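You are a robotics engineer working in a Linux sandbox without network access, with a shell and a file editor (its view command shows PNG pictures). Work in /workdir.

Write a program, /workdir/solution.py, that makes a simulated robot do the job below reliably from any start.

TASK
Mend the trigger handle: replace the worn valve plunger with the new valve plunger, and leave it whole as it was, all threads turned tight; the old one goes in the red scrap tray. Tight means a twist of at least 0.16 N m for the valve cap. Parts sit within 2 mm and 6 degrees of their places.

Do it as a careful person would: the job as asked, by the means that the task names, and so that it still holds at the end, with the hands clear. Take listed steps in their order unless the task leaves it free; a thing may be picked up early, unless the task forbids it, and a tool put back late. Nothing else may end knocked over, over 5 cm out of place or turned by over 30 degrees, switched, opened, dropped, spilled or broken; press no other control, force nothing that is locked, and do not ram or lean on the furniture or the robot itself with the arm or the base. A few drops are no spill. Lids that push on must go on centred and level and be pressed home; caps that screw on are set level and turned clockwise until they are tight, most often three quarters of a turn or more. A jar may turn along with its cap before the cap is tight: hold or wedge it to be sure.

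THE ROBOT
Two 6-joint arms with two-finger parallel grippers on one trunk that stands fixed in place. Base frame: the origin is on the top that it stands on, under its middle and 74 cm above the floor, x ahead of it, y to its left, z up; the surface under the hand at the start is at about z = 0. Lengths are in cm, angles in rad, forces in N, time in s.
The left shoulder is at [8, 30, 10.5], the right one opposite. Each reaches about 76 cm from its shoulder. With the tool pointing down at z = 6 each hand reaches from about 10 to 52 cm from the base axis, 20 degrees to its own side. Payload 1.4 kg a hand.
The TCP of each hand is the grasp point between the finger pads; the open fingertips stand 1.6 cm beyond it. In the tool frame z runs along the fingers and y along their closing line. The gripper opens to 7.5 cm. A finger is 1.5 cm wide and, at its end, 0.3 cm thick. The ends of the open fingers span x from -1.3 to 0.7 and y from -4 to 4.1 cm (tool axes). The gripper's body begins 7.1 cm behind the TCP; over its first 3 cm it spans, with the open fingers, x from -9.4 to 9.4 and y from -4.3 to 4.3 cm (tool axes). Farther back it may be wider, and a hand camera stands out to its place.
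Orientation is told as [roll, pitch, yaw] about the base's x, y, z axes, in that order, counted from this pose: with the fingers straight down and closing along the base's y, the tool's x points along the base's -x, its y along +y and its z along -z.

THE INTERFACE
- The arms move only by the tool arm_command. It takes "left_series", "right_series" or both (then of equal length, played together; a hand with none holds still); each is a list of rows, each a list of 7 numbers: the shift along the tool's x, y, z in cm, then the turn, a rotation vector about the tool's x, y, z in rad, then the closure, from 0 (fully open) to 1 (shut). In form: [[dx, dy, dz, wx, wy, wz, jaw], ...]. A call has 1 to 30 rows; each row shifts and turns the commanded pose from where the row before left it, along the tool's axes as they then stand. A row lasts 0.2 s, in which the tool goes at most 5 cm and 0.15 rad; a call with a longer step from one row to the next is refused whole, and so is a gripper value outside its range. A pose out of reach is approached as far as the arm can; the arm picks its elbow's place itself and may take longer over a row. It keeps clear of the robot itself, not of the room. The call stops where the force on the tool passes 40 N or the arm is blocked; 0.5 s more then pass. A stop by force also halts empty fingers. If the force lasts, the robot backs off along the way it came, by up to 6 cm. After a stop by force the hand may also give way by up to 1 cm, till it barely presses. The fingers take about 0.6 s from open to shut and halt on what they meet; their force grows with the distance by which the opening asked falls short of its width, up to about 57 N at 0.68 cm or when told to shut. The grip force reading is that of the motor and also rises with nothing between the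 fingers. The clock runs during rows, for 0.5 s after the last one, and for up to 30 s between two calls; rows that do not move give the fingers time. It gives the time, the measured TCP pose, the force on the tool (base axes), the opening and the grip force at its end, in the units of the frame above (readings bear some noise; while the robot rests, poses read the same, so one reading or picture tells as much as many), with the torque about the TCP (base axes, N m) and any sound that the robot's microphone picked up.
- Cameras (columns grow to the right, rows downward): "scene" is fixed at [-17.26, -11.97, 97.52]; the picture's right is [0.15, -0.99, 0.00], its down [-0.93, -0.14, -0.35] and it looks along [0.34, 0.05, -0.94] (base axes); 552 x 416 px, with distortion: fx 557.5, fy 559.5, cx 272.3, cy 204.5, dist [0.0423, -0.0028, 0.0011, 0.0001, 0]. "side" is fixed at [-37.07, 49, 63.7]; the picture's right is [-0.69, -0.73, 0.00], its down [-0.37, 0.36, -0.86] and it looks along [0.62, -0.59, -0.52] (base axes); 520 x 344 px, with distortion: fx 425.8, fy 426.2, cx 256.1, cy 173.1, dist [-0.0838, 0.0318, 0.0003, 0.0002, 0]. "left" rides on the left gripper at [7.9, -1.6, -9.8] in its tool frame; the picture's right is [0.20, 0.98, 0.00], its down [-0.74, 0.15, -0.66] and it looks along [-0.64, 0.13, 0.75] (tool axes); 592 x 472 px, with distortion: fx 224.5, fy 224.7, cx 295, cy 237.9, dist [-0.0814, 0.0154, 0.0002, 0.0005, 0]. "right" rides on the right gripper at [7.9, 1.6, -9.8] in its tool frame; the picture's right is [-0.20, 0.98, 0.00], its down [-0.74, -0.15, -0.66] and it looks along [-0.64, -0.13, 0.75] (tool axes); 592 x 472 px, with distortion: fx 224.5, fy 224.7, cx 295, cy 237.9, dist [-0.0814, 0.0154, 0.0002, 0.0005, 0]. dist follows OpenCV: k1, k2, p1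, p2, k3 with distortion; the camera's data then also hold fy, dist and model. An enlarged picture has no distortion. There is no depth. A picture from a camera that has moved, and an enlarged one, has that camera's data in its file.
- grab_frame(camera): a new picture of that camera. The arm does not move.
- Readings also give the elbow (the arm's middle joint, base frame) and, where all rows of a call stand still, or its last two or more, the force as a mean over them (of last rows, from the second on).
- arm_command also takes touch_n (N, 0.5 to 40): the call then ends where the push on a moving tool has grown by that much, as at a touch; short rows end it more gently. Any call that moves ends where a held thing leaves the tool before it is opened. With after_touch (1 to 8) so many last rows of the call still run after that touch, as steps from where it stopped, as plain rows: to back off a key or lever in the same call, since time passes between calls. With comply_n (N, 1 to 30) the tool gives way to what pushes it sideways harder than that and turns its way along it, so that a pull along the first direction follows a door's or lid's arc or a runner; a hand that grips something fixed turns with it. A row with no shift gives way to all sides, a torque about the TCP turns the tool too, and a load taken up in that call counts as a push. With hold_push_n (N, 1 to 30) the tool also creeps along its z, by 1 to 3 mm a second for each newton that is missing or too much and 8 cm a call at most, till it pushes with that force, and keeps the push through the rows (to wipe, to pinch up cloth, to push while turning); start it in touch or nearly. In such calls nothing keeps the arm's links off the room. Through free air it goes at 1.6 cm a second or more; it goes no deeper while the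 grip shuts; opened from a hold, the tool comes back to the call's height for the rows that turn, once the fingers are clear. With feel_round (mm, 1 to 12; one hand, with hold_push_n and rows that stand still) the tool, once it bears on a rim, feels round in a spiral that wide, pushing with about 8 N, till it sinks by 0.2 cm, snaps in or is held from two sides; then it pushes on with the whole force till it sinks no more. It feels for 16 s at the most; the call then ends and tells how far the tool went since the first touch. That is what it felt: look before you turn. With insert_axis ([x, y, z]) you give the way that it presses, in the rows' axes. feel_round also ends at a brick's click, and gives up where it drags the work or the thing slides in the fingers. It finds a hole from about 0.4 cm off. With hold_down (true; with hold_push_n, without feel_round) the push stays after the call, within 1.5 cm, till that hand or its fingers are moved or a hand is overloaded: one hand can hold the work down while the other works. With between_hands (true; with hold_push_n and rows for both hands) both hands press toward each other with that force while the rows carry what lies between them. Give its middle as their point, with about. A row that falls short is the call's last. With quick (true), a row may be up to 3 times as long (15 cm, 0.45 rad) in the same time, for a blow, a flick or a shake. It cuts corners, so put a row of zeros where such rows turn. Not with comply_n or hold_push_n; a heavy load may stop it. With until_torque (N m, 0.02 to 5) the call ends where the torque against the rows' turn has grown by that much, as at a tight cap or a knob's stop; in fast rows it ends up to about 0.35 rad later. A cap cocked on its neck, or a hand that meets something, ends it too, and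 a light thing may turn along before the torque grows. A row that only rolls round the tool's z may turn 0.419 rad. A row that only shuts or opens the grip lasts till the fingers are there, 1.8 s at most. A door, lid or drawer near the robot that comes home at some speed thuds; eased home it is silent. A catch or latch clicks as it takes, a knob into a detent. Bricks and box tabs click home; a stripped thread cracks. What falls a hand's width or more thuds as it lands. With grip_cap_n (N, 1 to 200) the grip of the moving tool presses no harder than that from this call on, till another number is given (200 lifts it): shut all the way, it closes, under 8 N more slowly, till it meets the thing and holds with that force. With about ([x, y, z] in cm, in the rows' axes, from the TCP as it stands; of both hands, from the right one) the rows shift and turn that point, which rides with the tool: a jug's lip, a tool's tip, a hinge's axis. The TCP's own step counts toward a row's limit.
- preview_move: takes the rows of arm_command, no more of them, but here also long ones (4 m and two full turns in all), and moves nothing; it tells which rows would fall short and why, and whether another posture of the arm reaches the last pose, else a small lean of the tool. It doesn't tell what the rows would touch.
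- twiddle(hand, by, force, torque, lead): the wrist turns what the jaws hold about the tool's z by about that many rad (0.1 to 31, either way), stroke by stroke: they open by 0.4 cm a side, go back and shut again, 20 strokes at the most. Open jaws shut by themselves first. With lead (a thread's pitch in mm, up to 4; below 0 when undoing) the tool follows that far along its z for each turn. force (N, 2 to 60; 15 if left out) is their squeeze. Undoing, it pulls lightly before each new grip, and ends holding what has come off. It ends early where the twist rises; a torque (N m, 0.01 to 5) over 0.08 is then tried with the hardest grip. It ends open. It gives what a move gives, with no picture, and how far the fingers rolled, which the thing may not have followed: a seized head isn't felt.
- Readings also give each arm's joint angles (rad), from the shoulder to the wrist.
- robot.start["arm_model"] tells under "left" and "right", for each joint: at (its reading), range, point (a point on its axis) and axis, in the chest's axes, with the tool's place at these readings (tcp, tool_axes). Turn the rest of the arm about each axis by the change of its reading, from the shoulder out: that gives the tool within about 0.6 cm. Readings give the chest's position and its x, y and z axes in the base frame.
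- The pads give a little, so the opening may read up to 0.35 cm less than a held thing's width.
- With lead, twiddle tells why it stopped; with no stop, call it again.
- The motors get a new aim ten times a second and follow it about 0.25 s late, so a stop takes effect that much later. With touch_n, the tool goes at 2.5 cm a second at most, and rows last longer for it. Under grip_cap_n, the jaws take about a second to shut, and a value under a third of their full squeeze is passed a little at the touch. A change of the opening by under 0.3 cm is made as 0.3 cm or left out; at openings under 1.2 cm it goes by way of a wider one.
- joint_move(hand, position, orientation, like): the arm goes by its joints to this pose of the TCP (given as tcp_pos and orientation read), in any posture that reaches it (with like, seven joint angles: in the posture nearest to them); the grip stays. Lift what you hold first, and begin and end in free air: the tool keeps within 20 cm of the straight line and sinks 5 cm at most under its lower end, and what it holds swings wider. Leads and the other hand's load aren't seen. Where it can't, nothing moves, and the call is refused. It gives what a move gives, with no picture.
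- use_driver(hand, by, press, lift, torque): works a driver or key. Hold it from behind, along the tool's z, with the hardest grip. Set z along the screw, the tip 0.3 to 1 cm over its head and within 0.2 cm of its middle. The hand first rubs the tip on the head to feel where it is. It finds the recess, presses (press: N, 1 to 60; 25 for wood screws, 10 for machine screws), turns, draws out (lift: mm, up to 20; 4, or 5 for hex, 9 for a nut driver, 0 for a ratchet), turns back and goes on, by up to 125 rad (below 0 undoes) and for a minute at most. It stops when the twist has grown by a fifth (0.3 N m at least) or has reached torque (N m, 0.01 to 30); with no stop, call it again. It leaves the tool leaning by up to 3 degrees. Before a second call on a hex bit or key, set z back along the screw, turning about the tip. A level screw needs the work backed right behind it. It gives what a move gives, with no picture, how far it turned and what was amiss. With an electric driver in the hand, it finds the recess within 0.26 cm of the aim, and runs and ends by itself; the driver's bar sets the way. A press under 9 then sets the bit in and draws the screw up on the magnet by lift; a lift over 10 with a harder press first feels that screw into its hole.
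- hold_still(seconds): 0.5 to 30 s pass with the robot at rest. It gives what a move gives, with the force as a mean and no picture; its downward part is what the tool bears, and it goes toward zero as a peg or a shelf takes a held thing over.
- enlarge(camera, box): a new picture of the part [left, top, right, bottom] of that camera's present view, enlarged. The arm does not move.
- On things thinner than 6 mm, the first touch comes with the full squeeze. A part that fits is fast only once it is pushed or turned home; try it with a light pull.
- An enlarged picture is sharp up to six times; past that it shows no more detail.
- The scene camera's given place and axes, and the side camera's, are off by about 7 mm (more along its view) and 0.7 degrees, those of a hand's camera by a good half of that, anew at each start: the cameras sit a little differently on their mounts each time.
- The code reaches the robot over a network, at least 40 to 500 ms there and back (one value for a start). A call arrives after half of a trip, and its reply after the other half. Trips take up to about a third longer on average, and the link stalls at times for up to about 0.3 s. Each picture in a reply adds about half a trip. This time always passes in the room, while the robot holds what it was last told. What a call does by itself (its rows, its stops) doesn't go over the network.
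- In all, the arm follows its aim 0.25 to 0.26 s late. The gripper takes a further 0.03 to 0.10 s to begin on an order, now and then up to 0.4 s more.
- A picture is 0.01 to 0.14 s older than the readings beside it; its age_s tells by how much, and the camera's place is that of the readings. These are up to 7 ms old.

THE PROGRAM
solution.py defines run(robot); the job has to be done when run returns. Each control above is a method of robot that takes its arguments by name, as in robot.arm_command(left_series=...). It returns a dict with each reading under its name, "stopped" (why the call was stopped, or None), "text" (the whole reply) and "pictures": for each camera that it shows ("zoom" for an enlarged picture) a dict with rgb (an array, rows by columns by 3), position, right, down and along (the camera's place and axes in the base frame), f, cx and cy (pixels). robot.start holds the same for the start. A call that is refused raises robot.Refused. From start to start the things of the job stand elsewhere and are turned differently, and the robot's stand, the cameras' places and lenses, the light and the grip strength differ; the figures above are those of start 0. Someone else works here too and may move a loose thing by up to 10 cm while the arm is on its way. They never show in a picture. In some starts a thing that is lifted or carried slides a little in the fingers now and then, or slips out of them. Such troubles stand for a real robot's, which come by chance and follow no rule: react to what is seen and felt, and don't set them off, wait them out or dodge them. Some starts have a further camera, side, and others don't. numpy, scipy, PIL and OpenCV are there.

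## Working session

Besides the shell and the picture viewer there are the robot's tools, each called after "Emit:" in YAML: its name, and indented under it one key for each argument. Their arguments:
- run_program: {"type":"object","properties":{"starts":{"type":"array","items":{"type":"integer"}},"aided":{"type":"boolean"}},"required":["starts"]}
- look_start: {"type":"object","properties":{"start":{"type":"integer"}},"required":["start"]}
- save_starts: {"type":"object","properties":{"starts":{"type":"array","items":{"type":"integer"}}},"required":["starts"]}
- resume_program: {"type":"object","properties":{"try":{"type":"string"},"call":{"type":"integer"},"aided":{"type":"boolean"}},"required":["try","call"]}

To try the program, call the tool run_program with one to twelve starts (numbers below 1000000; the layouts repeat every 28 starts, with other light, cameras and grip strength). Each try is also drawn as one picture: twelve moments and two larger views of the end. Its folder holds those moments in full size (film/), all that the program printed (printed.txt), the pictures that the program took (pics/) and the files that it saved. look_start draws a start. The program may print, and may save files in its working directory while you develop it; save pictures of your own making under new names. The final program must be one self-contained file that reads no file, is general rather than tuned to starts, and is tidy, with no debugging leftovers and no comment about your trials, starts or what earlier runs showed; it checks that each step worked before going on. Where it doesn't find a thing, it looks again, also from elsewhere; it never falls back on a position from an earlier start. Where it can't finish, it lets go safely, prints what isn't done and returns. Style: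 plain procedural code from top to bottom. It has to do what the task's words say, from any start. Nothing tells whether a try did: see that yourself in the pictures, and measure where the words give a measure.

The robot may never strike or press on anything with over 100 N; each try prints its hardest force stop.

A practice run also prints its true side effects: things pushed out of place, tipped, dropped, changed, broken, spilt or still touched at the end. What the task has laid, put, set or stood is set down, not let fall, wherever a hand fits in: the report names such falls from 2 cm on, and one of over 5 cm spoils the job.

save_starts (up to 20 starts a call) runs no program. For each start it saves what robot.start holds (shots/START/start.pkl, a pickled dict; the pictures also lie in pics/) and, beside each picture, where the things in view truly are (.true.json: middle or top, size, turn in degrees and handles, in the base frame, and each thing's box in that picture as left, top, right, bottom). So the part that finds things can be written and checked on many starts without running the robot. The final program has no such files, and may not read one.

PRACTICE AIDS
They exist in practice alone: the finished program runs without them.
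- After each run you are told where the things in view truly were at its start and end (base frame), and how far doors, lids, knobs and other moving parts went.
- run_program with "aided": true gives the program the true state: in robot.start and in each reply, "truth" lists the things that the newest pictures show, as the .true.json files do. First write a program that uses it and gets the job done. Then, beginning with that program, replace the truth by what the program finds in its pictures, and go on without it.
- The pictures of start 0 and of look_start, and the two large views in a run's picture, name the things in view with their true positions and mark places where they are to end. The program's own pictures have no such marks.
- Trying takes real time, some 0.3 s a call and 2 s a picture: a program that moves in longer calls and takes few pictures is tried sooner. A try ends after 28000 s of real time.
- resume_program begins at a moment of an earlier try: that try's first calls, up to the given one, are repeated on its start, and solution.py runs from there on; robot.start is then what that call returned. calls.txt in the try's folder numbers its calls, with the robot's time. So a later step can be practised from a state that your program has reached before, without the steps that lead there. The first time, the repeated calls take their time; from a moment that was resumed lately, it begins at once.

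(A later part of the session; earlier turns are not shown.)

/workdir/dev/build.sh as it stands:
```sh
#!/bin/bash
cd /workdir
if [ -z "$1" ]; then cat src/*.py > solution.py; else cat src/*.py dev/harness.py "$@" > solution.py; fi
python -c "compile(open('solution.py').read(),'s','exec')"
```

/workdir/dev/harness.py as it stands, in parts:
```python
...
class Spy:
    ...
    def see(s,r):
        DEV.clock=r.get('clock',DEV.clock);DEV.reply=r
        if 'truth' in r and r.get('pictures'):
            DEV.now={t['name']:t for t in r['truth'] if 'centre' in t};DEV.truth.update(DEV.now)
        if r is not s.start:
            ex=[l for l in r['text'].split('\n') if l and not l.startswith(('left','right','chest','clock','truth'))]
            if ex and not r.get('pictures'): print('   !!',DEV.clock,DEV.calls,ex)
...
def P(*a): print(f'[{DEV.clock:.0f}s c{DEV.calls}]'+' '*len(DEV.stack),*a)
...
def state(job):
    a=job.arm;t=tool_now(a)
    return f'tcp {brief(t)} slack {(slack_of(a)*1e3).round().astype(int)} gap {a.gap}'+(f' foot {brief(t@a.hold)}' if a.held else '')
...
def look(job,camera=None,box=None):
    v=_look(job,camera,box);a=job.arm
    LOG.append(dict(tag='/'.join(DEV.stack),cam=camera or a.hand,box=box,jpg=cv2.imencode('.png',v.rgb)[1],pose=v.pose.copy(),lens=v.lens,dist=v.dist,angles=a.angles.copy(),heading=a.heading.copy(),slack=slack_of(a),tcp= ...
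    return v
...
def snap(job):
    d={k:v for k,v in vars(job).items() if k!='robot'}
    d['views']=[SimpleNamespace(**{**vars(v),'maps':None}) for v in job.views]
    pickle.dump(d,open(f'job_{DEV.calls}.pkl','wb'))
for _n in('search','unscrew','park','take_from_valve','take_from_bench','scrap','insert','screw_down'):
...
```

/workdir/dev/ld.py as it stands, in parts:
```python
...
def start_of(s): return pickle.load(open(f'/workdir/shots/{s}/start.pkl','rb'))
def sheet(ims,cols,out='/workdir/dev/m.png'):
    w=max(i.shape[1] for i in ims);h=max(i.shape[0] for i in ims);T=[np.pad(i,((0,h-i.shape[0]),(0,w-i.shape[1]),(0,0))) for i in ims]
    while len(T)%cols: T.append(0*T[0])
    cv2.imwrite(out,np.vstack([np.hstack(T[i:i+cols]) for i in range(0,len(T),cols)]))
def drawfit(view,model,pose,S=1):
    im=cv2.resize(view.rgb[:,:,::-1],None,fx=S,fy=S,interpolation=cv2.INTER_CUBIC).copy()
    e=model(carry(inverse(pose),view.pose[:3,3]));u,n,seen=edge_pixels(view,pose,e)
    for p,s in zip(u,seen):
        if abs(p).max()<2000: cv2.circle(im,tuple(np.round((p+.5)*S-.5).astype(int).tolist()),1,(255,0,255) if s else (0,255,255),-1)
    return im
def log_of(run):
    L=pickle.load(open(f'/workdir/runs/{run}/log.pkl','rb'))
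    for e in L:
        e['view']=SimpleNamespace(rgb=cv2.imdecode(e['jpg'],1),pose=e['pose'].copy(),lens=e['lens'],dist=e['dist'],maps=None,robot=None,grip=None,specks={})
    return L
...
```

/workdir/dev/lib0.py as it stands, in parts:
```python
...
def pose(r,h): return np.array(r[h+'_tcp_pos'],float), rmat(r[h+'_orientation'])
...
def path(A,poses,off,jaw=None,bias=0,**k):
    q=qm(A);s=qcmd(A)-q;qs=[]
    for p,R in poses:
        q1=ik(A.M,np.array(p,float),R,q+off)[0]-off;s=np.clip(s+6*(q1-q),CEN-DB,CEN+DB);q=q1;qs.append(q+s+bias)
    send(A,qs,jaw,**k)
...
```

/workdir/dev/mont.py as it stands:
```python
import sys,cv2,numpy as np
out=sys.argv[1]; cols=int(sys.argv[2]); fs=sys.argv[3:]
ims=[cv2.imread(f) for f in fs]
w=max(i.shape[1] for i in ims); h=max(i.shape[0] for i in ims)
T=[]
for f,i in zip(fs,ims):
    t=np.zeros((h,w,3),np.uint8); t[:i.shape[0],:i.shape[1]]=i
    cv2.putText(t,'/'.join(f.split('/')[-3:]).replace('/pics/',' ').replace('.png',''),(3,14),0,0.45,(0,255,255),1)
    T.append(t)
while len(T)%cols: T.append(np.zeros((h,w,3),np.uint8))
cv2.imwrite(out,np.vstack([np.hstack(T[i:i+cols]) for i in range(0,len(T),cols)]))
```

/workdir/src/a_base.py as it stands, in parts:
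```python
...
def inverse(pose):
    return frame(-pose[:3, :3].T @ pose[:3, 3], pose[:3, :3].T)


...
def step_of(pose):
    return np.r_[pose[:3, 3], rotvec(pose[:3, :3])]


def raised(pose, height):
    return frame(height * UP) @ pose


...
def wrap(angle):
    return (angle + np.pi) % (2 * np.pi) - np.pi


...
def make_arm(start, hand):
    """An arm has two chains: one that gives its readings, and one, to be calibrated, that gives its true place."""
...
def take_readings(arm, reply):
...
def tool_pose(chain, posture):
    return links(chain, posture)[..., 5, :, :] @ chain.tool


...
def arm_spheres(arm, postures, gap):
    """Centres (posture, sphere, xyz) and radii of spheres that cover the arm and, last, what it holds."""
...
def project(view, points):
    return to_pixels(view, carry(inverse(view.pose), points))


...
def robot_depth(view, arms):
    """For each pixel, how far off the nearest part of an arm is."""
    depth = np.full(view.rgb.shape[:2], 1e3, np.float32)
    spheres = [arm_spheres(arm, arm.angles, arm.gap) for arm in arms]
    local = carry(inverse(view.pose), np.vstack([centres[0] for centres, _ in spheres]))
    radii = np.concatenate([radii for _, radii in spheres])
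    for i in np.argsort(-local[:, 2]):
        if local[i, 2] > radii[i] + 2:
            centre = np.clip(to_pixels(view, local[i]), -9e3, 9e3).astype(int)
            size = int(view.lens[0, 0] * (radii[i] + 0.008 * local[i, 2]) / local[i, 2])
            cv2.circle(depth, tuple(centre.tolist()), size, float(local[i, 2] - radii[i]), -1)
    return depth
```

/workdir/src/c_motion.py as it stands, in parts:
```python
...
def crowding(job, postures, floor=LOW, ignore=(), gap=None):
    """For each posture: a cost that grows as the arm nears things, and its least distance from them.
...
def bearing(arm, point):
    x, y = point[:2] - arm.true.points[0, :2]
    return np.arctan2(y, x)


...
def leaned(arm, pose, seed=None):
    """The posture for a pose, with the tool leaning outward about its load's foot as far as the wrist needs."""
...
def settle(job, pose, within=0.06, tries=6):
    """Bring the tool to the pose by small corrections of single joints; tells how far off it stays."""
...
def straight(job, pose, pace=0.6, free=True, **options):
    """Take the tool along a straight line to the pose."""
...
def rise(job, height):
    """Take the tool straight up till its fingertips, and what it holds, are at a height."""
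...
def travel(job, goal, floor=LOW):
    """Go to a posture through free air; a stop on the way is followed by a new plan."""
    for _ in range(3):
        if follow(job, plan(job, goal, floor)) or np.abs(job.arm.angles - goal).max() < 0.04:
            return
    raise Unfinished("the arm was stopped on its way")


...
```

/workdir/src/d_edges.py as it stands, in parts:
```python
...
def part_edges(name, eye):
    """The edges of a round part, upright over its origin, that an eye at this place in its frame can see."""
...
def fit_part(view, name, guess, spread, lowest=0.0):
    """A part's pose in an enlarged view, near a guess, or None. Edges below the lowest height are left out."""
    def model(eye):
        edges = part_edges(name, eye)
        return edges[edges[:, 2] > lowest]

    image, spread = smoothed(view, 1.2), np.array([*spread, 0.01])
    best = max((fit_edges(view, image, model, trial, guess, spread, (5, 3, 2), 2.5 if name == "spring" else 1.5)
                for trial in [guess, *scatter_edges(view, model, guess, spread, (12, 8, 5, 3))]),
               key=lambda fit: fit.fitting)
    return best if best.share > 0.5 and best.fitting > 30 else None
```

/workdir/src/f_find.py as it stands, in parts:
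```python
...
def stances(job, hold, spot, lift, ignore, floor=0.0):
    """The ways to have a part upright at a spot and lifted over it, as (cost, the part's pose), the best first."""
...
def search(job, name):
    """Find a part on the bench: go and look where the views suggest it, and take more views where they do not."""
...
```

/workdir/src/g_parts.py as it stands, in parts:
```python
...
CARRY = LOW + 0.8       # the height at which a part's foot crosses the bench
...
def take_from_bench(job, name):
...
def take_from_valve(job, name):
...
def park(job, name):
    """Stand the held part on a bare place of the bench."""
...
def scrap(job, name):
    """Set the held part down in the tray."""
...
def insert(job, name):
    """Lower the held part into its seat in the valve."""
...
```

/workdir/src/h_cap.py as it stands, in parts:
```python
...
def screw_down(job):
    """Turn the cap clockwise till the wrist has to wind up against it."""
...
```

```bash
cd /workdir; head -24 runs/013_start0/printed.txt | cut -c1-200; cat > dev/t31.py <<'E'
import sys;sys.path.insert(0,'/workdir/dev')
from ld import *
ims=[]
for s in (0,13):
    L=log_of(f'013_start{s}');d=pickle.load(open(sorted(glob.glob(f'/workdir/runs/013_start{s}/job_*.pkl'),key=os.path.getmtime)[-1],'rb'));a=d['arm']
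    for e in [e for e in L if 'crowded' in e['tag']][:2]:
        a.angles=e['angles'];a.hold=e['hold'];v=e['view'];v.robot=robot_depth(v,[a,d['other']]);im=v.rgb[:,:,::-1].copy();im[v.robot<100]//=2
        spot=(e['tool']@e['hold'])[:3,3]*[1,1,0]
        for p in project(v,spot+2.8*np.array([[np.cos(t),np.sin(t),0] for t in np.arange(0,6.3,.1)])): cv2.circle(im,tuple(p.astype(int).tolist()),1,(0,0,255))
        ims.append(im)
    e=[e for e in L if 'fits' in e and e['fits'][0]['name']=='cap'][0];v=e['view'];v.grip=(e['camera'],e['gap']);ims.append(drawfit(v,lambda eye:part_edges('cap',eye),e['fits'][0]['fit'].pose))
sheet(ims,3)
E
python dev/t31.py
```

```text
[0s c0]  {'leaflet': array([ 40.6 , -11.3 ,  -1.41]), 'handle': array([ 14.1 , -20.2 ,  -1.61]), 'tray': array([17.6 ,  9.  ,  1.11])}
[6s c1]  travel  -> None tcp [ 14.04 -20.34  16.04] tilt[5.6 7. ] slack [ 10  -3  14  12  11 -10] gap 7.49
[10s c3]  travel  -> None tcp [ 14.3  -20.13  19.88] tilt[12.6 18.2] slack [ -3  -1 -22 -17   4 -24] gap 7.49
[13s c5]  travel  -> None tcp [ 18.71 -25.02  13.84] tilt[4.8 1.8] slack [-12   5  11 -15 -11 -20] gap 7.49
[16s c7]  travel  -> None tcp [ 14.26 -19.45  12.95] tilt[-0.1 -0. ] slack [ 13   2  13  15  -8 -13] gap 7.49
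[19s c9]  travel  -> None tcp [ 14.22 -19.69  12.47] tilt[-0.1 -0.2] slack [ -7   3 -19 -14  -9  17] gap 7.49
[23s c11]  travel  -> None tcp [ 14.31 -19.69  19.92] tilt[12.9 18.4] slack [-10   4 -23  20 -19  11] gap 7.49
[26s c13]  travel  -> None tcp [  7.74 -17.53  13.91] tilt[0.3 5.9] slack [  8   9  10 -12   9  15] gap 7.49
[29s c15]  travel  -> None tcp [ 14.24 -19.86  12.88] tilt[-0.3 -0.4] slack [-10   7   7  15   6  10] gap 7.49
[32s c17]  travel  -> None tcp [ 14.46 -19.79  12.52] tilt[ 0.1 -0.1] slack [  8   5 -18 -15   7 -18] gap 7.49
[32s c18] cal right [-0.   0.9 -0.1  3.8 -0.3 -1.6] H [ 14.37 -19.82  -1.59] [1.9 4.9 8.2 2.8 1.3 2.8 2.  2.7 1.9] TRUE [14.5, -20.0, 7.6] tilt 0 z [6.0, 9.2]
[32s c18] > search new plunger
[36s c19]   travel  -> None tcp [ 22.2  -24.72  11.12] tilt[0.5 0.2] slack [-10  13  12 -15   4 -20] gap 7.49
[36s c19]  lookout [ 22.17 -24.78   0.  ] -> True 
[36s c20]   fit new plunger share 0.96 n 161 at [ 22.38 -24.87  -0.14] tilt[0.3 0.8] d [ 0.21 -0.09 -0.14] TRUE [22.5, -24.8, 2.3] tilt 0 z [0.0, 4.5]
[36s c20]  sight new plunger -> True 
[36s c20] search new plunger -> None 
[36s c20] > unscrew 
[36s c20]  stroke_range  -> (-1.50, 1.50) 
[40s c22]  travel  -> None tcp [ 14.38 -19.83  11.72] tilt[-0.4  0.1] slack [ 12 -10  14  15 -11  22] gap 4.99
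[42s c23]  settle 0.12 3 -> 0.02 tcp [ 14.36 -19.81   8.88] tilt[-0.1 -0.1] slack [  8  -8  12 -15   9  10] gap 4.99
[50s c25]  roll_round 6.00 -1.50 1.50 0.03 -> True tcp [ 14.32 -19.91   8.99] tilt[-0.2 -0.4] slack [  9 -12  14  10  12 -20] gap 2.89
[59s c29]  roll_round 6.10 1.50 -1.50 -> True tcp [ 14.35 -19.76   9.08] tilt[-0.   0.4] slack [-5 -5 13 15 -9 20] gap 4.8
[59s c29]  settle 0.12 3 -> 0.11 tcp [ 14.35 -19.76   9.08] tilt[-0.   0.4] slack [-5 -5 13 15 -9 20] gap 4.8
```

View /workdir/dev/m.png

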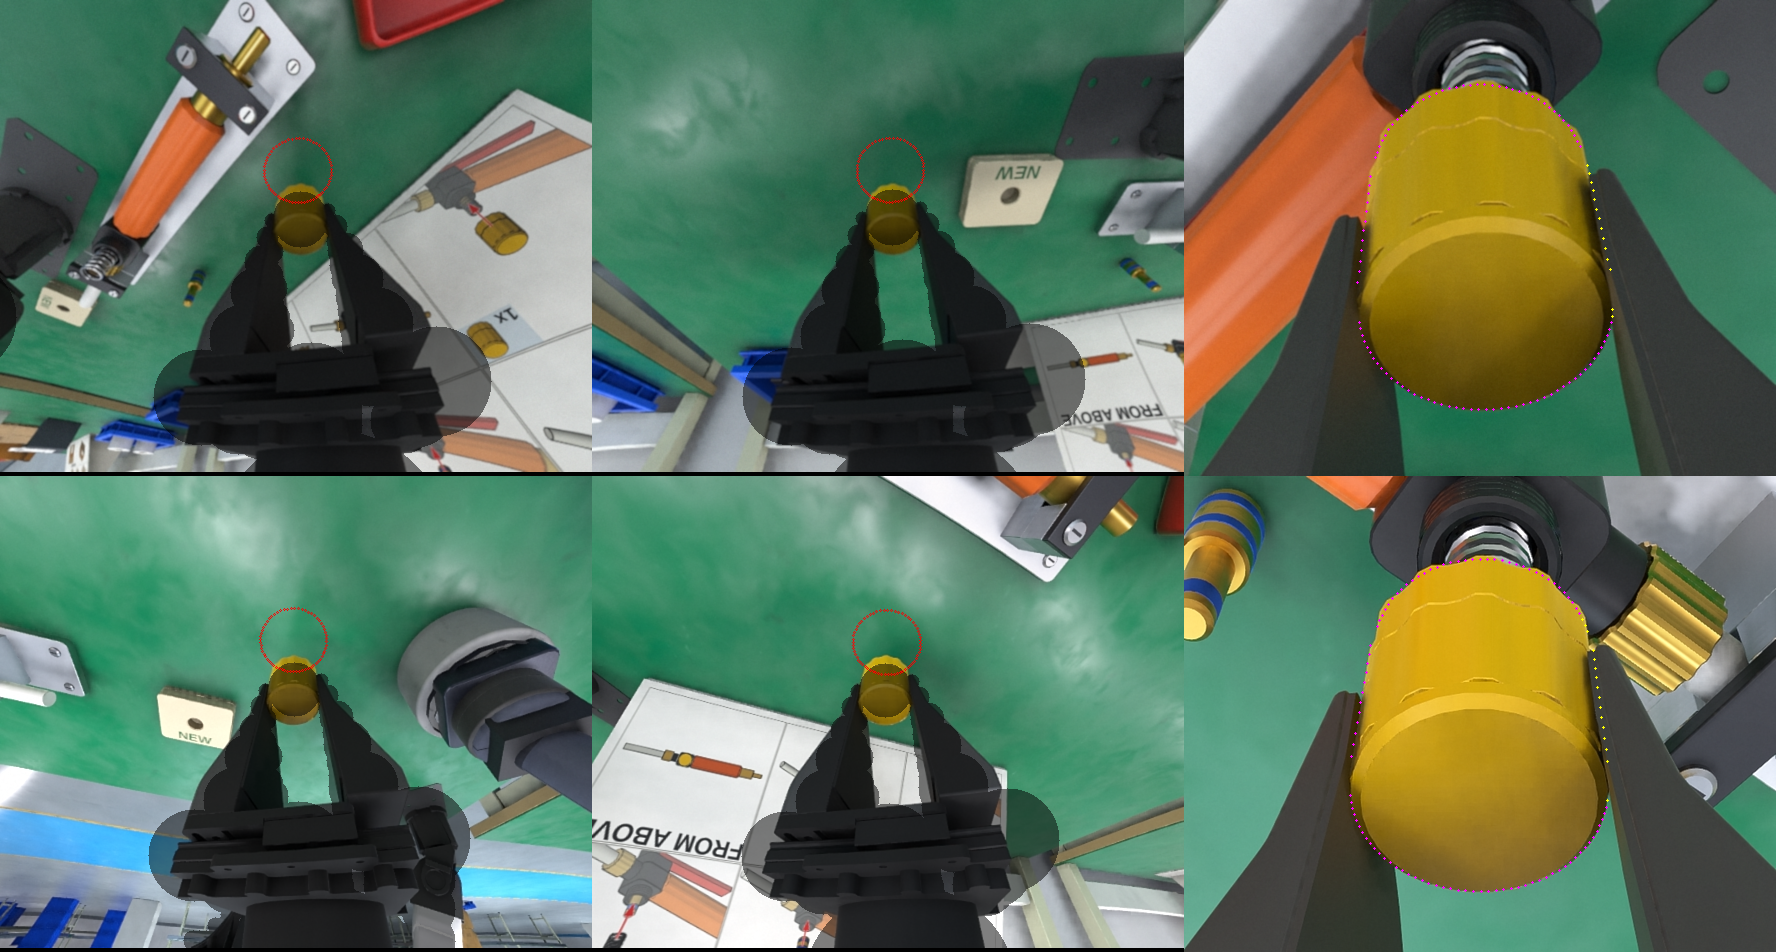

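```bash
cd /workdir; cat > dev/sub.py <<'E'
def sub(f,a,b):
    f=f if '/' in f else __import__('glob').glob(f'/workdir/src/{f}*.py')[0]
    s=open(f).read();assert s.count(a)==1,(f,s.count(a),a);open(f,'w').write(s.replace(a,b))
def swap(f,name,new):
    """replace a top-level function"""
    import re
    f=f if '/' in f else __import__('glob').glob(f'/workdir/src/{f}*.py')[0]
    s=open(f).read();m=re.search(rf'^def {name}\(.*?(?=^\S|\Z)',s.replace('\n\n\n','\n\n\n'),re.S|re.M)
    i=s.index(f'def {name}(');m=re.search(r'\n\n\n(?=\S)',s[i:]);j=i+m.start()+1 if m else len(s)
    open(f,'w').write(s[:i]+new.strip('\n')+'\n'+s[j:] if new.strip() else s[:i]+s[j+2:])
E
python - <<'E'
import sys;sys.path.insert(0,'dev');from sub import *
sub('a','(radii[i] + 0.008 * local[i, 2])','(radii[i] + 0.4 + 0.005 * local[i, 2])')
sub('d','best.share > 0.5 and best.fitting > 30','best.share > 0.42 and best.fitting > 30')
sub('dev/harness.py',"    pickle.dump(d,open(f'job_{DEV.calls}.pkl','wb'))","    d['start']={k:v for k,v in job.robot.start.items()}\n    pickle.dump(d,open(f'job_{DEV.calls}.pkl','wb'))")
open('dev/harness.py','a').write('''
def restore(robot,run_name,call):
    d=pickle.load(open(f'/workdir/runs/{run_name}/job_{call}.pkl','rb'));now=robot.start
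    robot.start=d.pop('start',None) or pickle.load(open(f"/workdir/shots/{run_name.split('start')[1]}/start.pkl",'rb'))
    job=SimpleNamespace(robot=robot,**d);DEV.calls=call;before=job.arm.tcp;take_readings(job.arm,now);P('restored, off by',(job.arm.tcp-before)[:3,3]);return job
''')
E
cat > dev/x2.py <<'E'
def _run(robot):
    job=restore(robot,'013_start0',70)
    park(job, "cap")
    take_from_valve(job, "spring")
    park(job, "spring")
    take_from_valve(job, "worn plunger")
    scrap(job, "worn plunger")
    for name in ("new plunger", "spring", "cap"):
        take_from_bench(job, name)
        insert(job, name)
    P(screw_down(job))
    rise(job, 14)
E
dev/build.sh dev/x2.py; sed -n '68,73p' runs/013_start0/calls.txt | cut -c1-150
```

```text
68 155.8 s arm_command
69 157.6 s arm_command
70 157.7 s enlarge
71 166.4 s arm_command
72 166.5 s grab_frame
73 172.8 s arm_command
```

Emit:
resume_program:
  try: "013_start0"
  call: 70
  aided: true

```text
start 0: the program ran to its end; ended at 259 s after 64 calls; force stops 0; side effects: th plunger is still touched; picture: runs/014_start0/film.png
truly, at the start (base frame, cm): new valve plunger middle [22.5, -24.8, 2.3], turned 138.0 degrees; valve cap middle [14.5, -20.0, 7.6], turned -90.0 degrees; red scrap tray top [17.3, 8.9, 0.4], turned -115.0 degrees; leaflet middle [40.9, -11.7, 13.3], turned -81.0 degrees; spares board middle [12.0, -43.5, 0.8], turned -90.0 degrees; red scrap tray middle [17.3, 8.9, 1.5], turned -115.0 degrees
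truly, at the end (base frame, cm): new valve plunger middle [22.0, -24.9, 7.6], turned 139.0 degrees; valve spring middle [-2.9, -21.1, 1.3], turned -15.0 degrees; valve cap middle [22.0, -8.1, 1.6], turned -141.0 degrees; worn valve plunger middle [17.9, 8.6, 2.7], turned -117.0 degrees; red scrap tray top [17.3, 8.9, 0.4], turned -115.0 degrees; leaflet middle [40.9, -11.7, 13.3], turned -81.0 degrees; spares board middle [12.0, -43.5, 0.8], turned -90.0 degrees; red scrap tray middle [17.3, 8.9, 1.5], turned -115.0 degrees
-20 -12  19 -32  10 -29] gap 2.92
[220s c106]  settle  -> 0.06 tcp [ 14.31 -19.81   8.83] tilt[-0.1 -0.2] slack [-15 -32   0 -44 -13 -21] gap 2.92
[225s c109]   fit worn plunger share 0.73 n 93 at [ 13.72 -20.34   7.67] tilt[2.6 2.6] d [ 0.03  0.01 -0.09] TRUE [14.1, -20.5, 10.0] tilt 2 z [7.7, 12.3]
[225s c109]  close_on worn plunger 3.85 -> True tcp [ 13.89 -20.17  12.59] tilt[-2.1 -2. ] slack [-12 -12 -12  -9  -5 -28] gap 0.74 foot [ 13.72 -20.34   7.67] tilt[2.6 2.6]
[225s c109] take_from_valve worn plunger -> None 
[225s c109] > scrap worn plunger
[229s c110]  travel  -> None tcp [17.88  9.26 10.8 ] tilt[-0.3 -0.5] slack [ 12  -1 -32  15  21  10] gap 0.74 foot [17.86  9.21  5.88] tilt[1.  0.8]
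[238s c120]  lower 1.20 -1.50 0.40 -> -0.56 tcp [17.66  8.98  4.76] tilt[-0.  -0.1] slack [ 11  -1  22 -57  18 -23] gap 0.74 foot [17.67  8.97 -0.16] tilt[0.7 0.4]
[243s c123] scrap worn plunger -> None 
[243s c123] > take_from_bench new plunger
[248s c125]  travel  -> None tcp [ 22.11 -25.27  10.05] tilt[-0.4 -1.6] slack [-16 -17  17 -48 -13 -38] gap 3.16
[248s c126]   fit new plunger share 0.96 n 161 at [ 22.42 -24.89  -0.15] tilt[0.3 1. ] d [ 0.04 -0.02 -0.  ] TRUE [22.5, -24.8, 2.3] tilt 0 z [0.0, 4.5]
[248s c126]  sight new plunger -> True 
[250s c128]   fit new plunger share 0.98 n 165 at [ 22.37 -24.77  -0.13] tilt[0.4 0.7] d [-0.04  0.11  0.02] TRUE [22.5, -24.8, 2.3] tilt 0 z [0.0, 4.5]
[250s c128]  sight new plunger -> True 
[254s c131]  settle 0.08 -> 0.06 tcp [ 22.34 -24.82   4.72] tilt[-0.   0.1] slack [ -8   2 -22 -25 -35 -20] gap 3.16
[259s c134]   fit new plunger share 0.97 n 122 at [ 21.77 -24.85   5.34] tilt[1.7 0.4] d [-0.03 -0.01  0.09] TRUE [22.0, -24.9, 7.6] tilt 1 z [5.3, 9.8]
[259s c134]  close_on new plunger 5.30 -> True tcp [ 21.94 -24.82  10.12] tilt[-1.1 -0. ] slack [-14 -20 -20  -9 -31 -31] gap 0.74 foot [ 21.77 -24.85   5.34] tilt[1.7 0.4]
[259s c134] take_from_bench new plunger -> None 
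[259s c134] > insert new plunger
Traceback (most recent call last):
  File "solution.py", line 1590, in run
    try: _run(Spy(robot))
         ~~~~^^^^^^^^^^^^
  File "solution.py", line 1607, in _run
    insert(job, name)
    ~~~~~~^^^^^^^^^^^
  File "solution.py", line 1571, in w
    try: r=fn(job,*a,**k)
           ~~^^^^^^^^^^^^
  File "solution.py", line 1377, in insert
    raise Unfinished(f"the hand cannot bring the {name} upright to the valve")
<run_path>.Unfinished: the hand cannot bring the new plunger upright to the valve
[259s c134] END
```

```bash
cd /workdir; cut -c1-210 runs/014_start0/printed.txt | head -32
```

```text
[158s c70] restored, off by [ 0.01  0.01 -0.01]
[158s c70] > park cap
[166s c71]  travel  -> None tcp [21.87 -7.93  8.28] tilt[-2.   2.4] slack [ -6  14 -25 -12 -17  14] gap 2.89 foot [21.92 -7.92  5.29] tilt[-0.2 -0.2]
[166s c72]  crowded [22. -8.  0.] -> False 
[166s c73]  fit cap share 0.56 n 56 at [21.91 -7.92  5.31] tilt[-0.4  0.2] d [-0.   -0.    0.02] TRUE [22.0, -8.2, 7.2] tilt 3 z [5.5, 8.9]
[170s c75]  settle 0.15 2 -> 0.11 tcp [22.07 -7.99  3.73] tilt[-2.3  2.6] slack [ -9   9 -19  14 -11   0] gap 2.89 foot [22.09 -7.97  0.76] tilt[-0.1 -0. ]
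[175s c80]  lower 0.70 -0.70 -> -0.25 tcp [21.99 -8.03  2.72] tilt[-2.5  2.4] slack [  2  19  23 -33  12  15] gap 2.89 foot [22.   -8.02 -0.25] tilt[0.1 0.1]
[180s c83] park cap -> None 
[180s c83] > take_from_valve spring
[186s c85]  travel  -> None tcp [ 14.37 -19.9   12.33] tilt[-0.2 -0.4] slack [  9 -15  18 -22  11 -16] gap 3.43
[188s c86]  settle  -> 0.06 tcp [ 14.43 -19.83   9.1 ] tilt[0.1 0. ] slack [  3 -11  14 -17   3 -17] gap 3.43
[192s c89]   fit spring share 0.56 n 49 at [ 14.5  -19.76   9.13] tilt[-2.1 -1.5] d [ 0.1   0.1  -0.09] TRUE [14.6, -20.0, 10.6] tilt 1 z [9.3, 11.9]
[192s c89]  close_on spring 3.00 -> True tcp [ 14.45 -19.83  12.12] tilt[-0.1  0.3] slack [ -1   6 -20  16   8 -10] gap 1.33 foot [ 14.5  -19.76   9.13] tilt[-2.1 -1.5]
[192s c89] take_from_valve spring -> None 
[192s c89] > park spring
[198s c90]  travel  -> None tcp [ -1.9  -19.77   8.19] tilt[ 1.2 -2.9] slack [ 13   0  19 -19  10  11] gap 1.33 foot [ -1.88 -19.86   5.21] tilt[-0.5  0.5]
[198s c91]  crowded [ -2. -20.   0.] -> False 
[198s c92]  fit spring share 0.75 n 65 at [ -1.9  -19.82   5.16] tilt[-0.4  0.3] d [-0.02  0.04 -0.05] TRUE [-1.3, -20.2, 6.5] tilt 4 z [5.2, 7.9]
[202s c95]  settle 0.15 2 -> 0.90 tcp [ -2.72 -20.3    4.14] tilt[-0.6 -3.9] slack [   2  -16   75  -68   94 -116] gap 1.33 foot [ -2.8  -20.4    1.11] tilt[1.3 1.3]
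[204s c96]  lower 0.70 -0.70 -> 0.90 tcp [ -2.99 -20.47   3.93] tilt[-1.5 -4.5] slack [ -1  -8  58 -58  65 -75] gap 1.33 foot [ -3.13 -20.6    0.9 ] tilt[2.2 1.8]
[209s c99] park spring -> None 
[209s c99] > take_from_valve worn plunger
[214s c101]  travel  -> None tcp [ 13.37 -20.78  12.61] tilt[-2.4 -2.9] slack [-20 -12  19 -32  10 -29] gap 2.92
[220s c106]  settle  -> 0.06 tcp [ 14.31 -19.81   8.83] tilt[-0.1 -0.2] slack [-15 -32   0 -44 -13 -21] gap 2.92
[225s c109]   fit worn plunger share 0.73 n 93 at [ 13.72 -20.34   7.67] tilt[2.6 2.6] d [ 0.03  0.01 -0.09] TRUE [14.1, -20.5, 10.0] tilt 2 z [7.7, 12.3]
[225s c109]  close_on worn plunger 3.85 -> True tcp [ 13.89 -20.17  12.59] tilt[-2.1 -2. ] slack [-12 -12 -12  -9  -5 -28] gap 0.74 foot [ 13.72 -20.34   7.67] tilt[2.6 2.6]
[225s c109] take_from_valve worn plunger -> None 
[225s c109] > scrap worn plunger
[229s c110]  travel  -> None tcp [17.88  9.26 10.8 ] tilt[-0.3 -0.5] slack [ 12  -1 -32  15  21  10] gap 0.74 foot [17.86  9.21  5.88] tilt[1.  0.8]
[238s c120]  lower 1.20 -1.50 0.40 -> -0.56 tcp [17.66  8.98  4.76] tilt[-0.  -0.1] slack [ 11  -1  22 -57  18 -23] gap 0.74 foot [17.67  8.97 -0.16] tilt[0.7 0.4]
[243s c123] scrap worn plunger -> None 
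[243s c123] > take_from_bench new plunger
```

```bash
cd /workdir; ls runs/014_start0/film runs/014_start0/pics | grep -v json| tr '\n' ' '; cat runs/014_start0/calls.txt | sed -n '88,100p'
```

```text
runs/014_start0/film: 00_0s.png 01_19s.png 02_32s.png 03_50s.png 04_76s.png 05_101s.png 06_117s.png 07_144s.png 08_175s.png 09_209s.png 10_229s.png 11_259s.png  runs/014_start0/pics: 091_zoom.png 094_right.png 095_zoom.png 113_zoom.png 116_right.png 117_zoom.png 136_zoom.png 138_right.png 139_scene.png 140_side.png 154_zoom.png 156_zoom.png 163_zoom.png 88 192.5 s arm_command
89 192.5 s enlarge
90 197.8 s arm_command
91 197.9 s grab_frame
92 198.1 s enlarge
93 200.8 s arm_command
94 201.7 s arm_command
95 202.5 s arm_command
96 203.8 s arm_command
97 204.8 s arm_command
98 206.0 s arm_command
99 208.6 s arm_command
100 209.5 s arm_command
```

View /workdir/runs/014_start0/film.png

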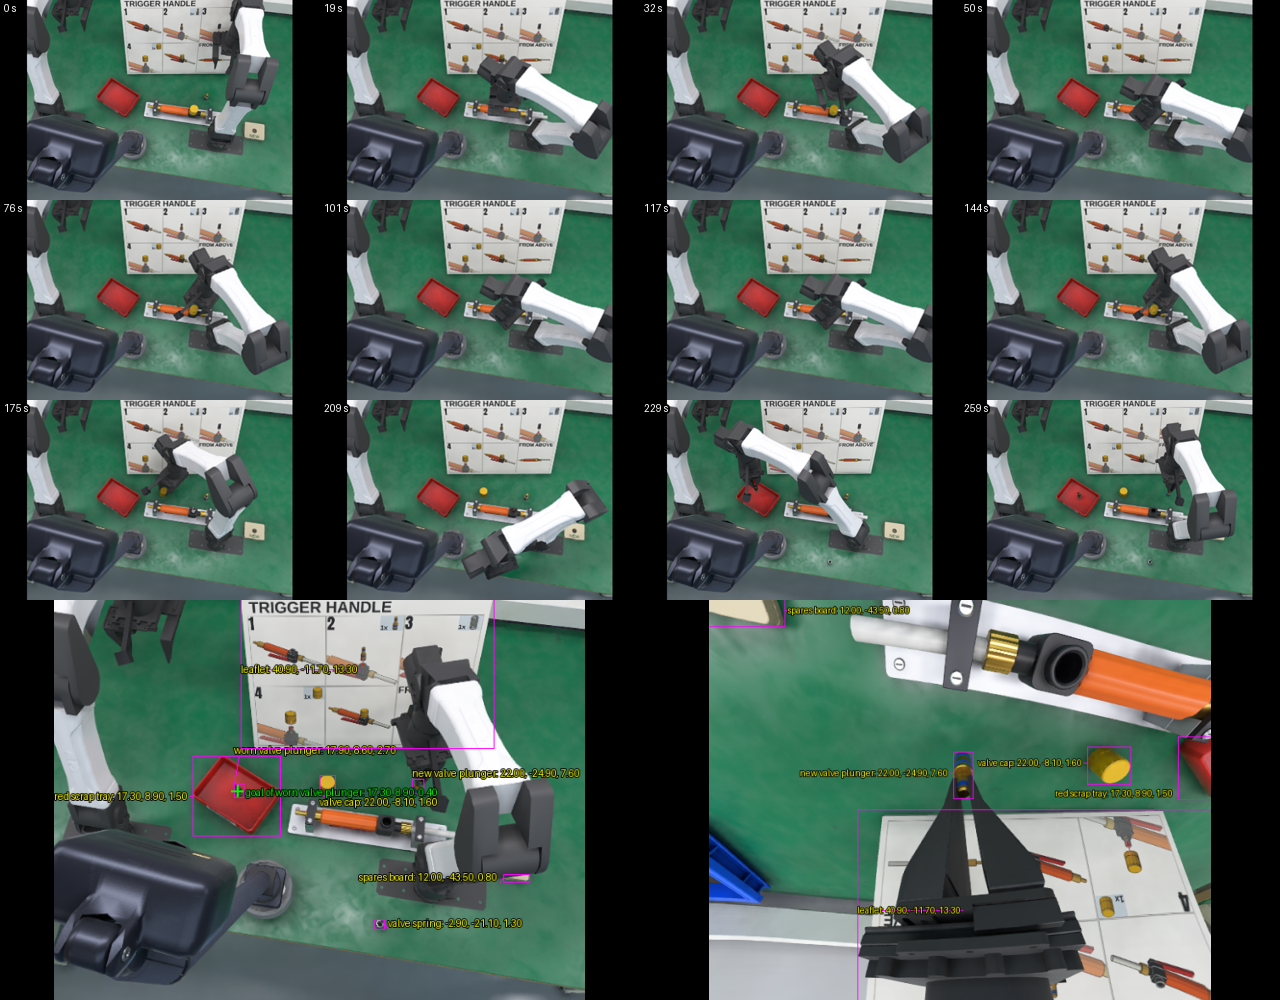

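```bash
cd /workdir; python - <<'E'
import sys;sys.path.insert(0,'dev');from sub import *
sub('dev/harness.py',"not l.startswith(('left','right','chest','clock','truth'))","l.split(':')[0] not in r and not l.startswith('truth')")
E
cat > dev/x2.py <<'E'
def _run(robot):
    job=restore(robot,'014_start0',89);arm=job.arm
    spot=np.array([-2.,-20,0]);ways=stances(job,arm.hold,spot,CARRY,[]);pose=ways[0][1];P(ways[0][0],wrap(step_of(pose)[5]-bearing(arm,spot)))
    tool=pose@inverse(arm.hold);travel(job,leaned(arm,raised(tool,CARRY)))
    for z in (4,3,2,1,.7,3,5):
        straight(job,raised(tool,z),free=False);P(z,state(job),arm.angles,arm.force,arm.torque,crowding(job,arm.angles,0))
        if z==.7: print(DEV.reply['text']);look(job,'scene');look(job,'side')
E
dev/build.sh dev/x2.py
```

```text
(no output)
```

Emit:
resume_program:
  try: "014_start0"
  call: 89

```text
start 0: the program ran to its end; ended at 207 s after 10 calls; force stops 0; side effects: th spring is still touched; picture: runs/015_start0/film.png
truly, at the start (base frame, cm): new valve plunger middle [22.5, -24.8, 2.3], turned 138.0 degrees; valve cap middle [14.5, -20.0, 7.6], turned -90.0 degrees; red scrap tray top [17.3, 8.9, 0.4], turned -115.0 degrees; leaflet middle [40.9, -11.7, 13.3], turned -81.0 degrees; spares board middle [12.0, -43.5, 0.8], turned -90.0 degrees; red scrap tray middle [17.3, 8.9, 1.5], turned -115.0 degrees
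truly, at the end (base frame, cm): new valve plunger middle [22.5, -24.8, 2.3], turned 138.0 degrees; valve spring middle [-1.4, -20.1, 6.4], turned -13.0 degrees; valve cap middle [21.8, -8.1, 1.6], turned -137.0 degrees; worn valve plunger middle [14.5, -20.0, 6.3], turned -90.0 degrees; red scrap tray top [17.3, 8.9, 0.4], turned -115.0 degrees; spares board middle [12.0, -43.5, 0.8], turned -90.0 degrees; red scrap tray middle [17.3, 8.9, 1.5], turned -115.0 degrees; leaflet middle [40.9, -11.7, 13.3], turned -81.0 degrees
lt[-0.6  0.5]
[199s c91] 4 tcp [ -2.02 -19.84   6.9 ] tilt[ 0.5 -2.8] slack [ 10 -22  19 -14  -8 -13] gap 1.33 foot [ -2.03 -19.92   3.92] tilt[0.2 0.4] [ 2.25 -0.32  2.29  1.12  1.55  0.15] [-2.8  3.5  1. ] [-0.01 -0.14 -0.08] (array([0.]), array([2.18]))
[200s c92] 3 tcp [ -2.12 -19.74   6.2 ] tilt[ 0.3 -1.9] slack [  8  -2  25 -19  12  -3] gap 1.33 foot [ -2.14 -19.78   3.22] tilt[ 0.3 -0.5] [ 2.25 -0.32  2.32  1.08  1.56  0.18] [-1.7  1.9  4.4] [-0.47 -0.38  0.02] (array([0.]), array([1.99]))
[202s c93] 2 tcp [ -2.37 -20.04   5.28] tilt[ 0.4 -3.6] slack [ 10   0  37 -34  25 -49] gap 1.33 foot [ -2.39 -20.16   2.3 ] tilt[0.2 1.1] [ 2.25 -0.29  2.34  1.05  1.54  0.19] [-4.4  3.1  9.1] [-1.15 -1.19 -0.29] (array([0.]), array([1.97]))
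[203s c94] 1 tcp [ -2.57 -20.13   4.53] tilt[-0.4 -3.5] slack [  7 -17  41 -40  38 -70] gap 1.33 foot [ -2.63 -20.24   1.55] tilt[0.9 1. ] [ 2.25 -0.29  2.37  1.01  1.53  0.21] [-8.4  5.7 10.3] [-1.19 -1.38 -0.41] (array([0.]), array([1.55]))
[204s c95] 0.7 tcp [ -2.62 -20.19   4.4 ] tilt[-0.5 -3.5] slack [  6  -6  44 -47  41 -75] gap 1.33 foot [ -2.69 -20.31   1.42] tilt[1.1 1.1] [ 2.25 -0.29  2.38  1.    1.53  0.22] [-6.6  2.5 10. ] [-1.16 -1.37 -0.41] (array([0.]), array([1.42]))
clock: 204.1
left_tcp_pos: [39.72, 29.35, 11.69]
left_orientation: [-0.014, 0.011, 0.009]
left_wrist_force: [-0.3, 0.6, 0.7]
left_torque: [0.0, 0.01, 0.0]
left_finger_gap: 7.49
left_gripper_force: 0.1
left_joint angles: [0.01, 0.438, 0.0, 1.325, 1.389, 1.557, 0.017]
left_elbow: [19.19, 29.9, 34.41]
right_tcp_pos: [-5.15, -18.83, 4.8]
right_orientation: [0.05, -0.045, 2.037]
right_wrist_force: [-6.6, 2.5, 10.0]
right_torque: [-1.16, -1.37, -0.41]
right_finger_gap: 1.33
right_gripper_force: 13.7
right_joint angles: [2.253, -0.293, 0.0, 2.377, 1.004, 1.531, 0.216]
right_elbow: [9.5, -34.39, 35.81]
right joints allow a turn about the tool's z of: [2.094, 0.0]
chest position: [-0.0, 0.0, 10.48]
chest axes: [[1.0, 0.0, 0.0], [0.0, 1.0, 0.0], [0.0, 0.0, 1.0]]
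[206s c98] 3 tcp [ -2.36 -19.57   6.02] tilt[-0.2 -1.9] slack [ 10 -17 -15  30  18 -22] gap 1.33 foot [ -2.41 -19.6    3.04] tilt[ 0.8 -0.6] [ 2.25 -0.32  2.32  1.06  1.55  0.16] [-0.3 -0.1 -4.1] [ 0.01 -0.01 -0.16] (array([0.]), array([1.99]))
[207s c99] 5 tcp [ -1.99 -19.79   8.13] tilt[ 0.3 -2. ] slack [ 11  -8 -18  16  13  -8] gap 1.33 foot [ -2.02 -19.83   5.15] tilt[ 0.4 -0.4] [ 2.25 -0.34  2.25  1.16  1.56  0.15] [ 0.8  0.1 -5. ] [ 0.02  0.11 -0.02] (array([0.]), array([2.3]))
[207s c99] END
```

```bash
cd /workdir; cat > dev/x2.py <<'E'
def _run(robot):
    job=restore(robot,'014_start0',89);arm=job.arm
    spot=np.array([-2.,-20,0]);ways=stances(job,arm.hold,spot,CARRY,[]);pose=ways[0][1]
    tool=pose@inverse(arm.hold);travel(job,leaned(arm,raised(tool,CARRY)))
    straight(job, raised(tool, 0.7));P(state(job))
    settle(job, raised(tool, 0.7), 0.15, 2)
    for z in (3,5,7):
        straight(job,raised(tool,z),free=False);P(z,state(job),arm.torque)
    r=job.robot.joint_move(hand=arm.hand,position=DEV.reply['right_tcp_pos'],orientation=DEV.reply['right_orientation'],like=DEV.reply['right_joint angles']);take_readings(arm,r);arm.command=arm.tcp;P('jm',state(job))
    for z in (6,5,7):
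        straight(job,raised(tool,z),free=False);P(z,state(job),arm.torque)
    print([k for k in r])
E
dev/build.sh dev/x2.py
```

```text
(no output)
```

Emit:
resume_program:
  try: "014_start0"
  call: 89

```text
start 0: the program ran to its end; ended at 211 s after 11 calls; force stops 0; side effects: th spring is still touched; picture: runs/016_start0/film.png
truly, at the start (base frame, cm): new valve plunger middle [22.5, -24.8, 2.3], turned 138.0 degrees; valve cap middle [14.5, -20.0, 7.6], turned -90.0 degrees; red scrap tray top [17.3, 8.9, 0.4], turned -115.0 degrees; leaflet middle [40.9, -11.7, 13.3], turned -81.0 degrees; spares board middle [12.0, -43.5, 0.8], turned -90.0 degrees; red scrap tray middle [17.3, 8.9, 1.5], turned -115.0 degrees
truly, at the end (base frame, cm): new valve plunger middle [22.5, -24.8, 2.3], turned 138.0 degrees; valve spring middle [-1.2, -20.3, 8.6], turned -14.0 degrees; valve cap middle [21.8, -8.1, 1.6], turned -137.0 degrees; worn valve plunger middle [14.5, -20.0, 6.3], turned -90.0 degrees; red scrap tray top [17.3, 8.9, 0.4], turned -115.0 degrees; spares board middle [12.0, -43.5, 0.8], turned -90.0 degrees; red scrap tray middle [17.3, 8.9, 1.5], turned -115.0 degrees; leaflet middle [40.9, -11.7, 13.3], turned -81.0 degrees
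[193s c89] restored, off by [0.   0.   0.03]
[197s c90] travel  -> None tcp [ -1.87 -19.81   8.17] tilt[ 1.2 -2.9] slack [ 10   2  16 -18  11   6] gap 1.33 foot [ -1.85 -19.9    5.18] tilt[-0.6  0.5]
[200s c91] tcp [ -2.74 -20.33   4.13] tilt[-0.7 -4.6] slack [  9   0  40 -41  38 -71] gap 1.33 foot [ -2.81 -20.5    1.15] tilt[1.2 2.2]
[201s c93] settle 0.15 2 -> 0.90 tcp [ -2.73 -20.39   3.92] tilt[-0.7 -4.6] slack [  22  -42   75  -72  102 -117] gap 1.33 foot [ -2.81 -20.56   0.94] tilt[1.2 2.1]
[203s c94] 3 tcp [ -2.61 -19.87   6.61] tilt[-0.4 -4.5] slack [ 19 -52  14  -4  50 -17] gap 1.33 foot [ -2.67 -20.04   3.63] tilt[1.1 2.1] [ 0.04  0.16 -0.02]
[204s c95] 5 tcp [ -2.55 -19.87   8.64] tilt[-0.6 -4.1] slack [ 21 -44  11  -1  49   0] gap 1.33 foot [ -2.62 -20.02   5.66] tilt[1.3 1.7] [0.05 0.1  0.04]
[206s c96] 7 tcp [ -2.47 -19.83  10.64] tilt[-0.3 -4.3] slack [ 25 -50  13  -4  46  11] gap 1.33 foot [ -2.52 -19.99   7.66] tilt[0.9 1.9] [0.03 0.1  0.07]
[206s c97] jm tcp [ -2.55 -19.83  10.63] tilt[-0.5 -4.3] slack [0 0 0 0 0 0] gap 1.33 foot [ -2.62 -19.99   7.66] tilt[1.2 1.9]
[208s c98] 6 tcp [ -1.77 -19.85   8.41] tilt[ 0.4 -1.8] slack [ 16 -10  15 -19  10  -6] gap 1.33 foot [ -1.79 -19.88   5.43] tilt[ 0.2 -0.6] [-0.12 -0.02 -0.03]
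[209s c99] 5 tcp [ -1.69 -20.01   7.24] tilt[ 0.8 -2.9] slack [ 15   8  13 -22  -9  -5] gap 1.33 foot [ -1.69 -20.1    4.26] tilt[-0.1  0.5] [-0.03 -0.13 -0.05]
[211s c100] 7 tcp [ -1.8  -19.85  10.35] tilt[ 0.7 -2. ] slack [ 12 -13 -17  11   8  10] gap 1.33 foot [ -1.81 -19.89   7.37] tilt[ 0.  -0.4] [0.02 0.14 0.12]
['stopped', 'text', 'clock', 'left_tcp_pos', 'left_orientation', 'left_wrist_force', 'left_torque', 'left_finger_gap', 'left_gripper_force', 'left_joint angles', 'left_elbow', 'right_tcp_pos', 'right_orientation', 'right_wrist_force', 'right_torque', 'right_finger_gap', 'right_gripper_force', 'right_joint angles', 'right_elbow', 'chest position', 'chest axes', 'pictures']
[211s c100] END
```

```bash
cd /workdir; python - <<'E'
import sys;sys.path.insert(0,'/workdir/dev')
from ld import *
a=make_arm(start_of(0),'right');print(a.read.points,a.read.axes,a.read.zero)
for q in ([2.25,-.32,2.32,1.08,1.56,.18],[2.25,-.29,2.38,1.,1.53,.22]):
    q=np.array(q);q[0]=0;q[3]+=.066
    c,r=arm_spheres(a,q,1.3);print(c[0,:8]-[6,-30,0],r[:8],'cam',c[0,20]-[6,-30,0],'tool',tool_pose(a.read,q)[:3,3]-[6,-30,0])
E
python dev/mont.py dev/m.png 2 runs/015_start0/pics/*scene.png runs/015_start0/pics/*side.png; python - <<'E'
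import cv2,glob
a=cv2.imread(glob.glob('/workdir/runs/015_start0/pics/*side.png')[0]);b=cv2.imread('/workdir/start0/pics/000_side.png');c=cv2.imread('/workdir/runs/014_start0/film/08_175s.png');d=cv2.imread('/workdir/runs/014_start0/film/10_229s.png')
import numpy as np
z=lambda i,s:cv2.resize(i,(1040,700),interpolation=cv2.INTER_CUBIC)
cv2.imwrite('/workdir/dev/m.png',np.vstack([np.hstack([z(a,2),z(b,2)])]))
E
```

```text
[[  6.   -30.     6.39]
 [  8.   -29.97  10.48]
 [  9.98 -29.95  36.81]
 [ 35.2  -29.65  36.56]
 [ 39.13 -29.61  29.15]
 [ 35.17 -29.61  25.63]] [[ 0.    0.    1.  ]
 [-0.01  1.    0.  ]
 [-0.01  1.    0.  ]
 [-0.01  1.    0.  ]
 [-1.   -0.01  0.  ]
 [-0.    0.01 -1.  ]] [0.01 0.08 1.75 1.32 1.56 0.02]
[[ 2.    0.01 10.48]
 [ 0.82  0.01 14.03]
 [-0.35  0.01 17.58]
 [-1.53  0.01 21.13]
 [-2.71  0.   24.68]
 [-3.88  0.   28.23]
 [-5.06  0.   31.78]
 [-6.31  0.   35.54]] [3.4 3.4 3.4 3.4 3.4 3.4 3.4 5. ] cam [ 6.6   3.85 16.87] tool [14.04  0.97  6.81]
[[ 2.    0.01 10.48]
 [ 0.93  0.01 14.06]
 [-0.14  0.01 17.65]
 [-1.21  0.01 21.23]
 [-2.28  0.   24.82]
 [-3.35  0.   28.4 ]
 [-4.42  0.   31.99]
 [-5.55  0.   35.78]] [3.4 3.4 3.4 3.4 3.4 3.4 3.4 5. ] cam [ 6.85  4.51 15.16] tool [14.06  1.64  4.92]
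```

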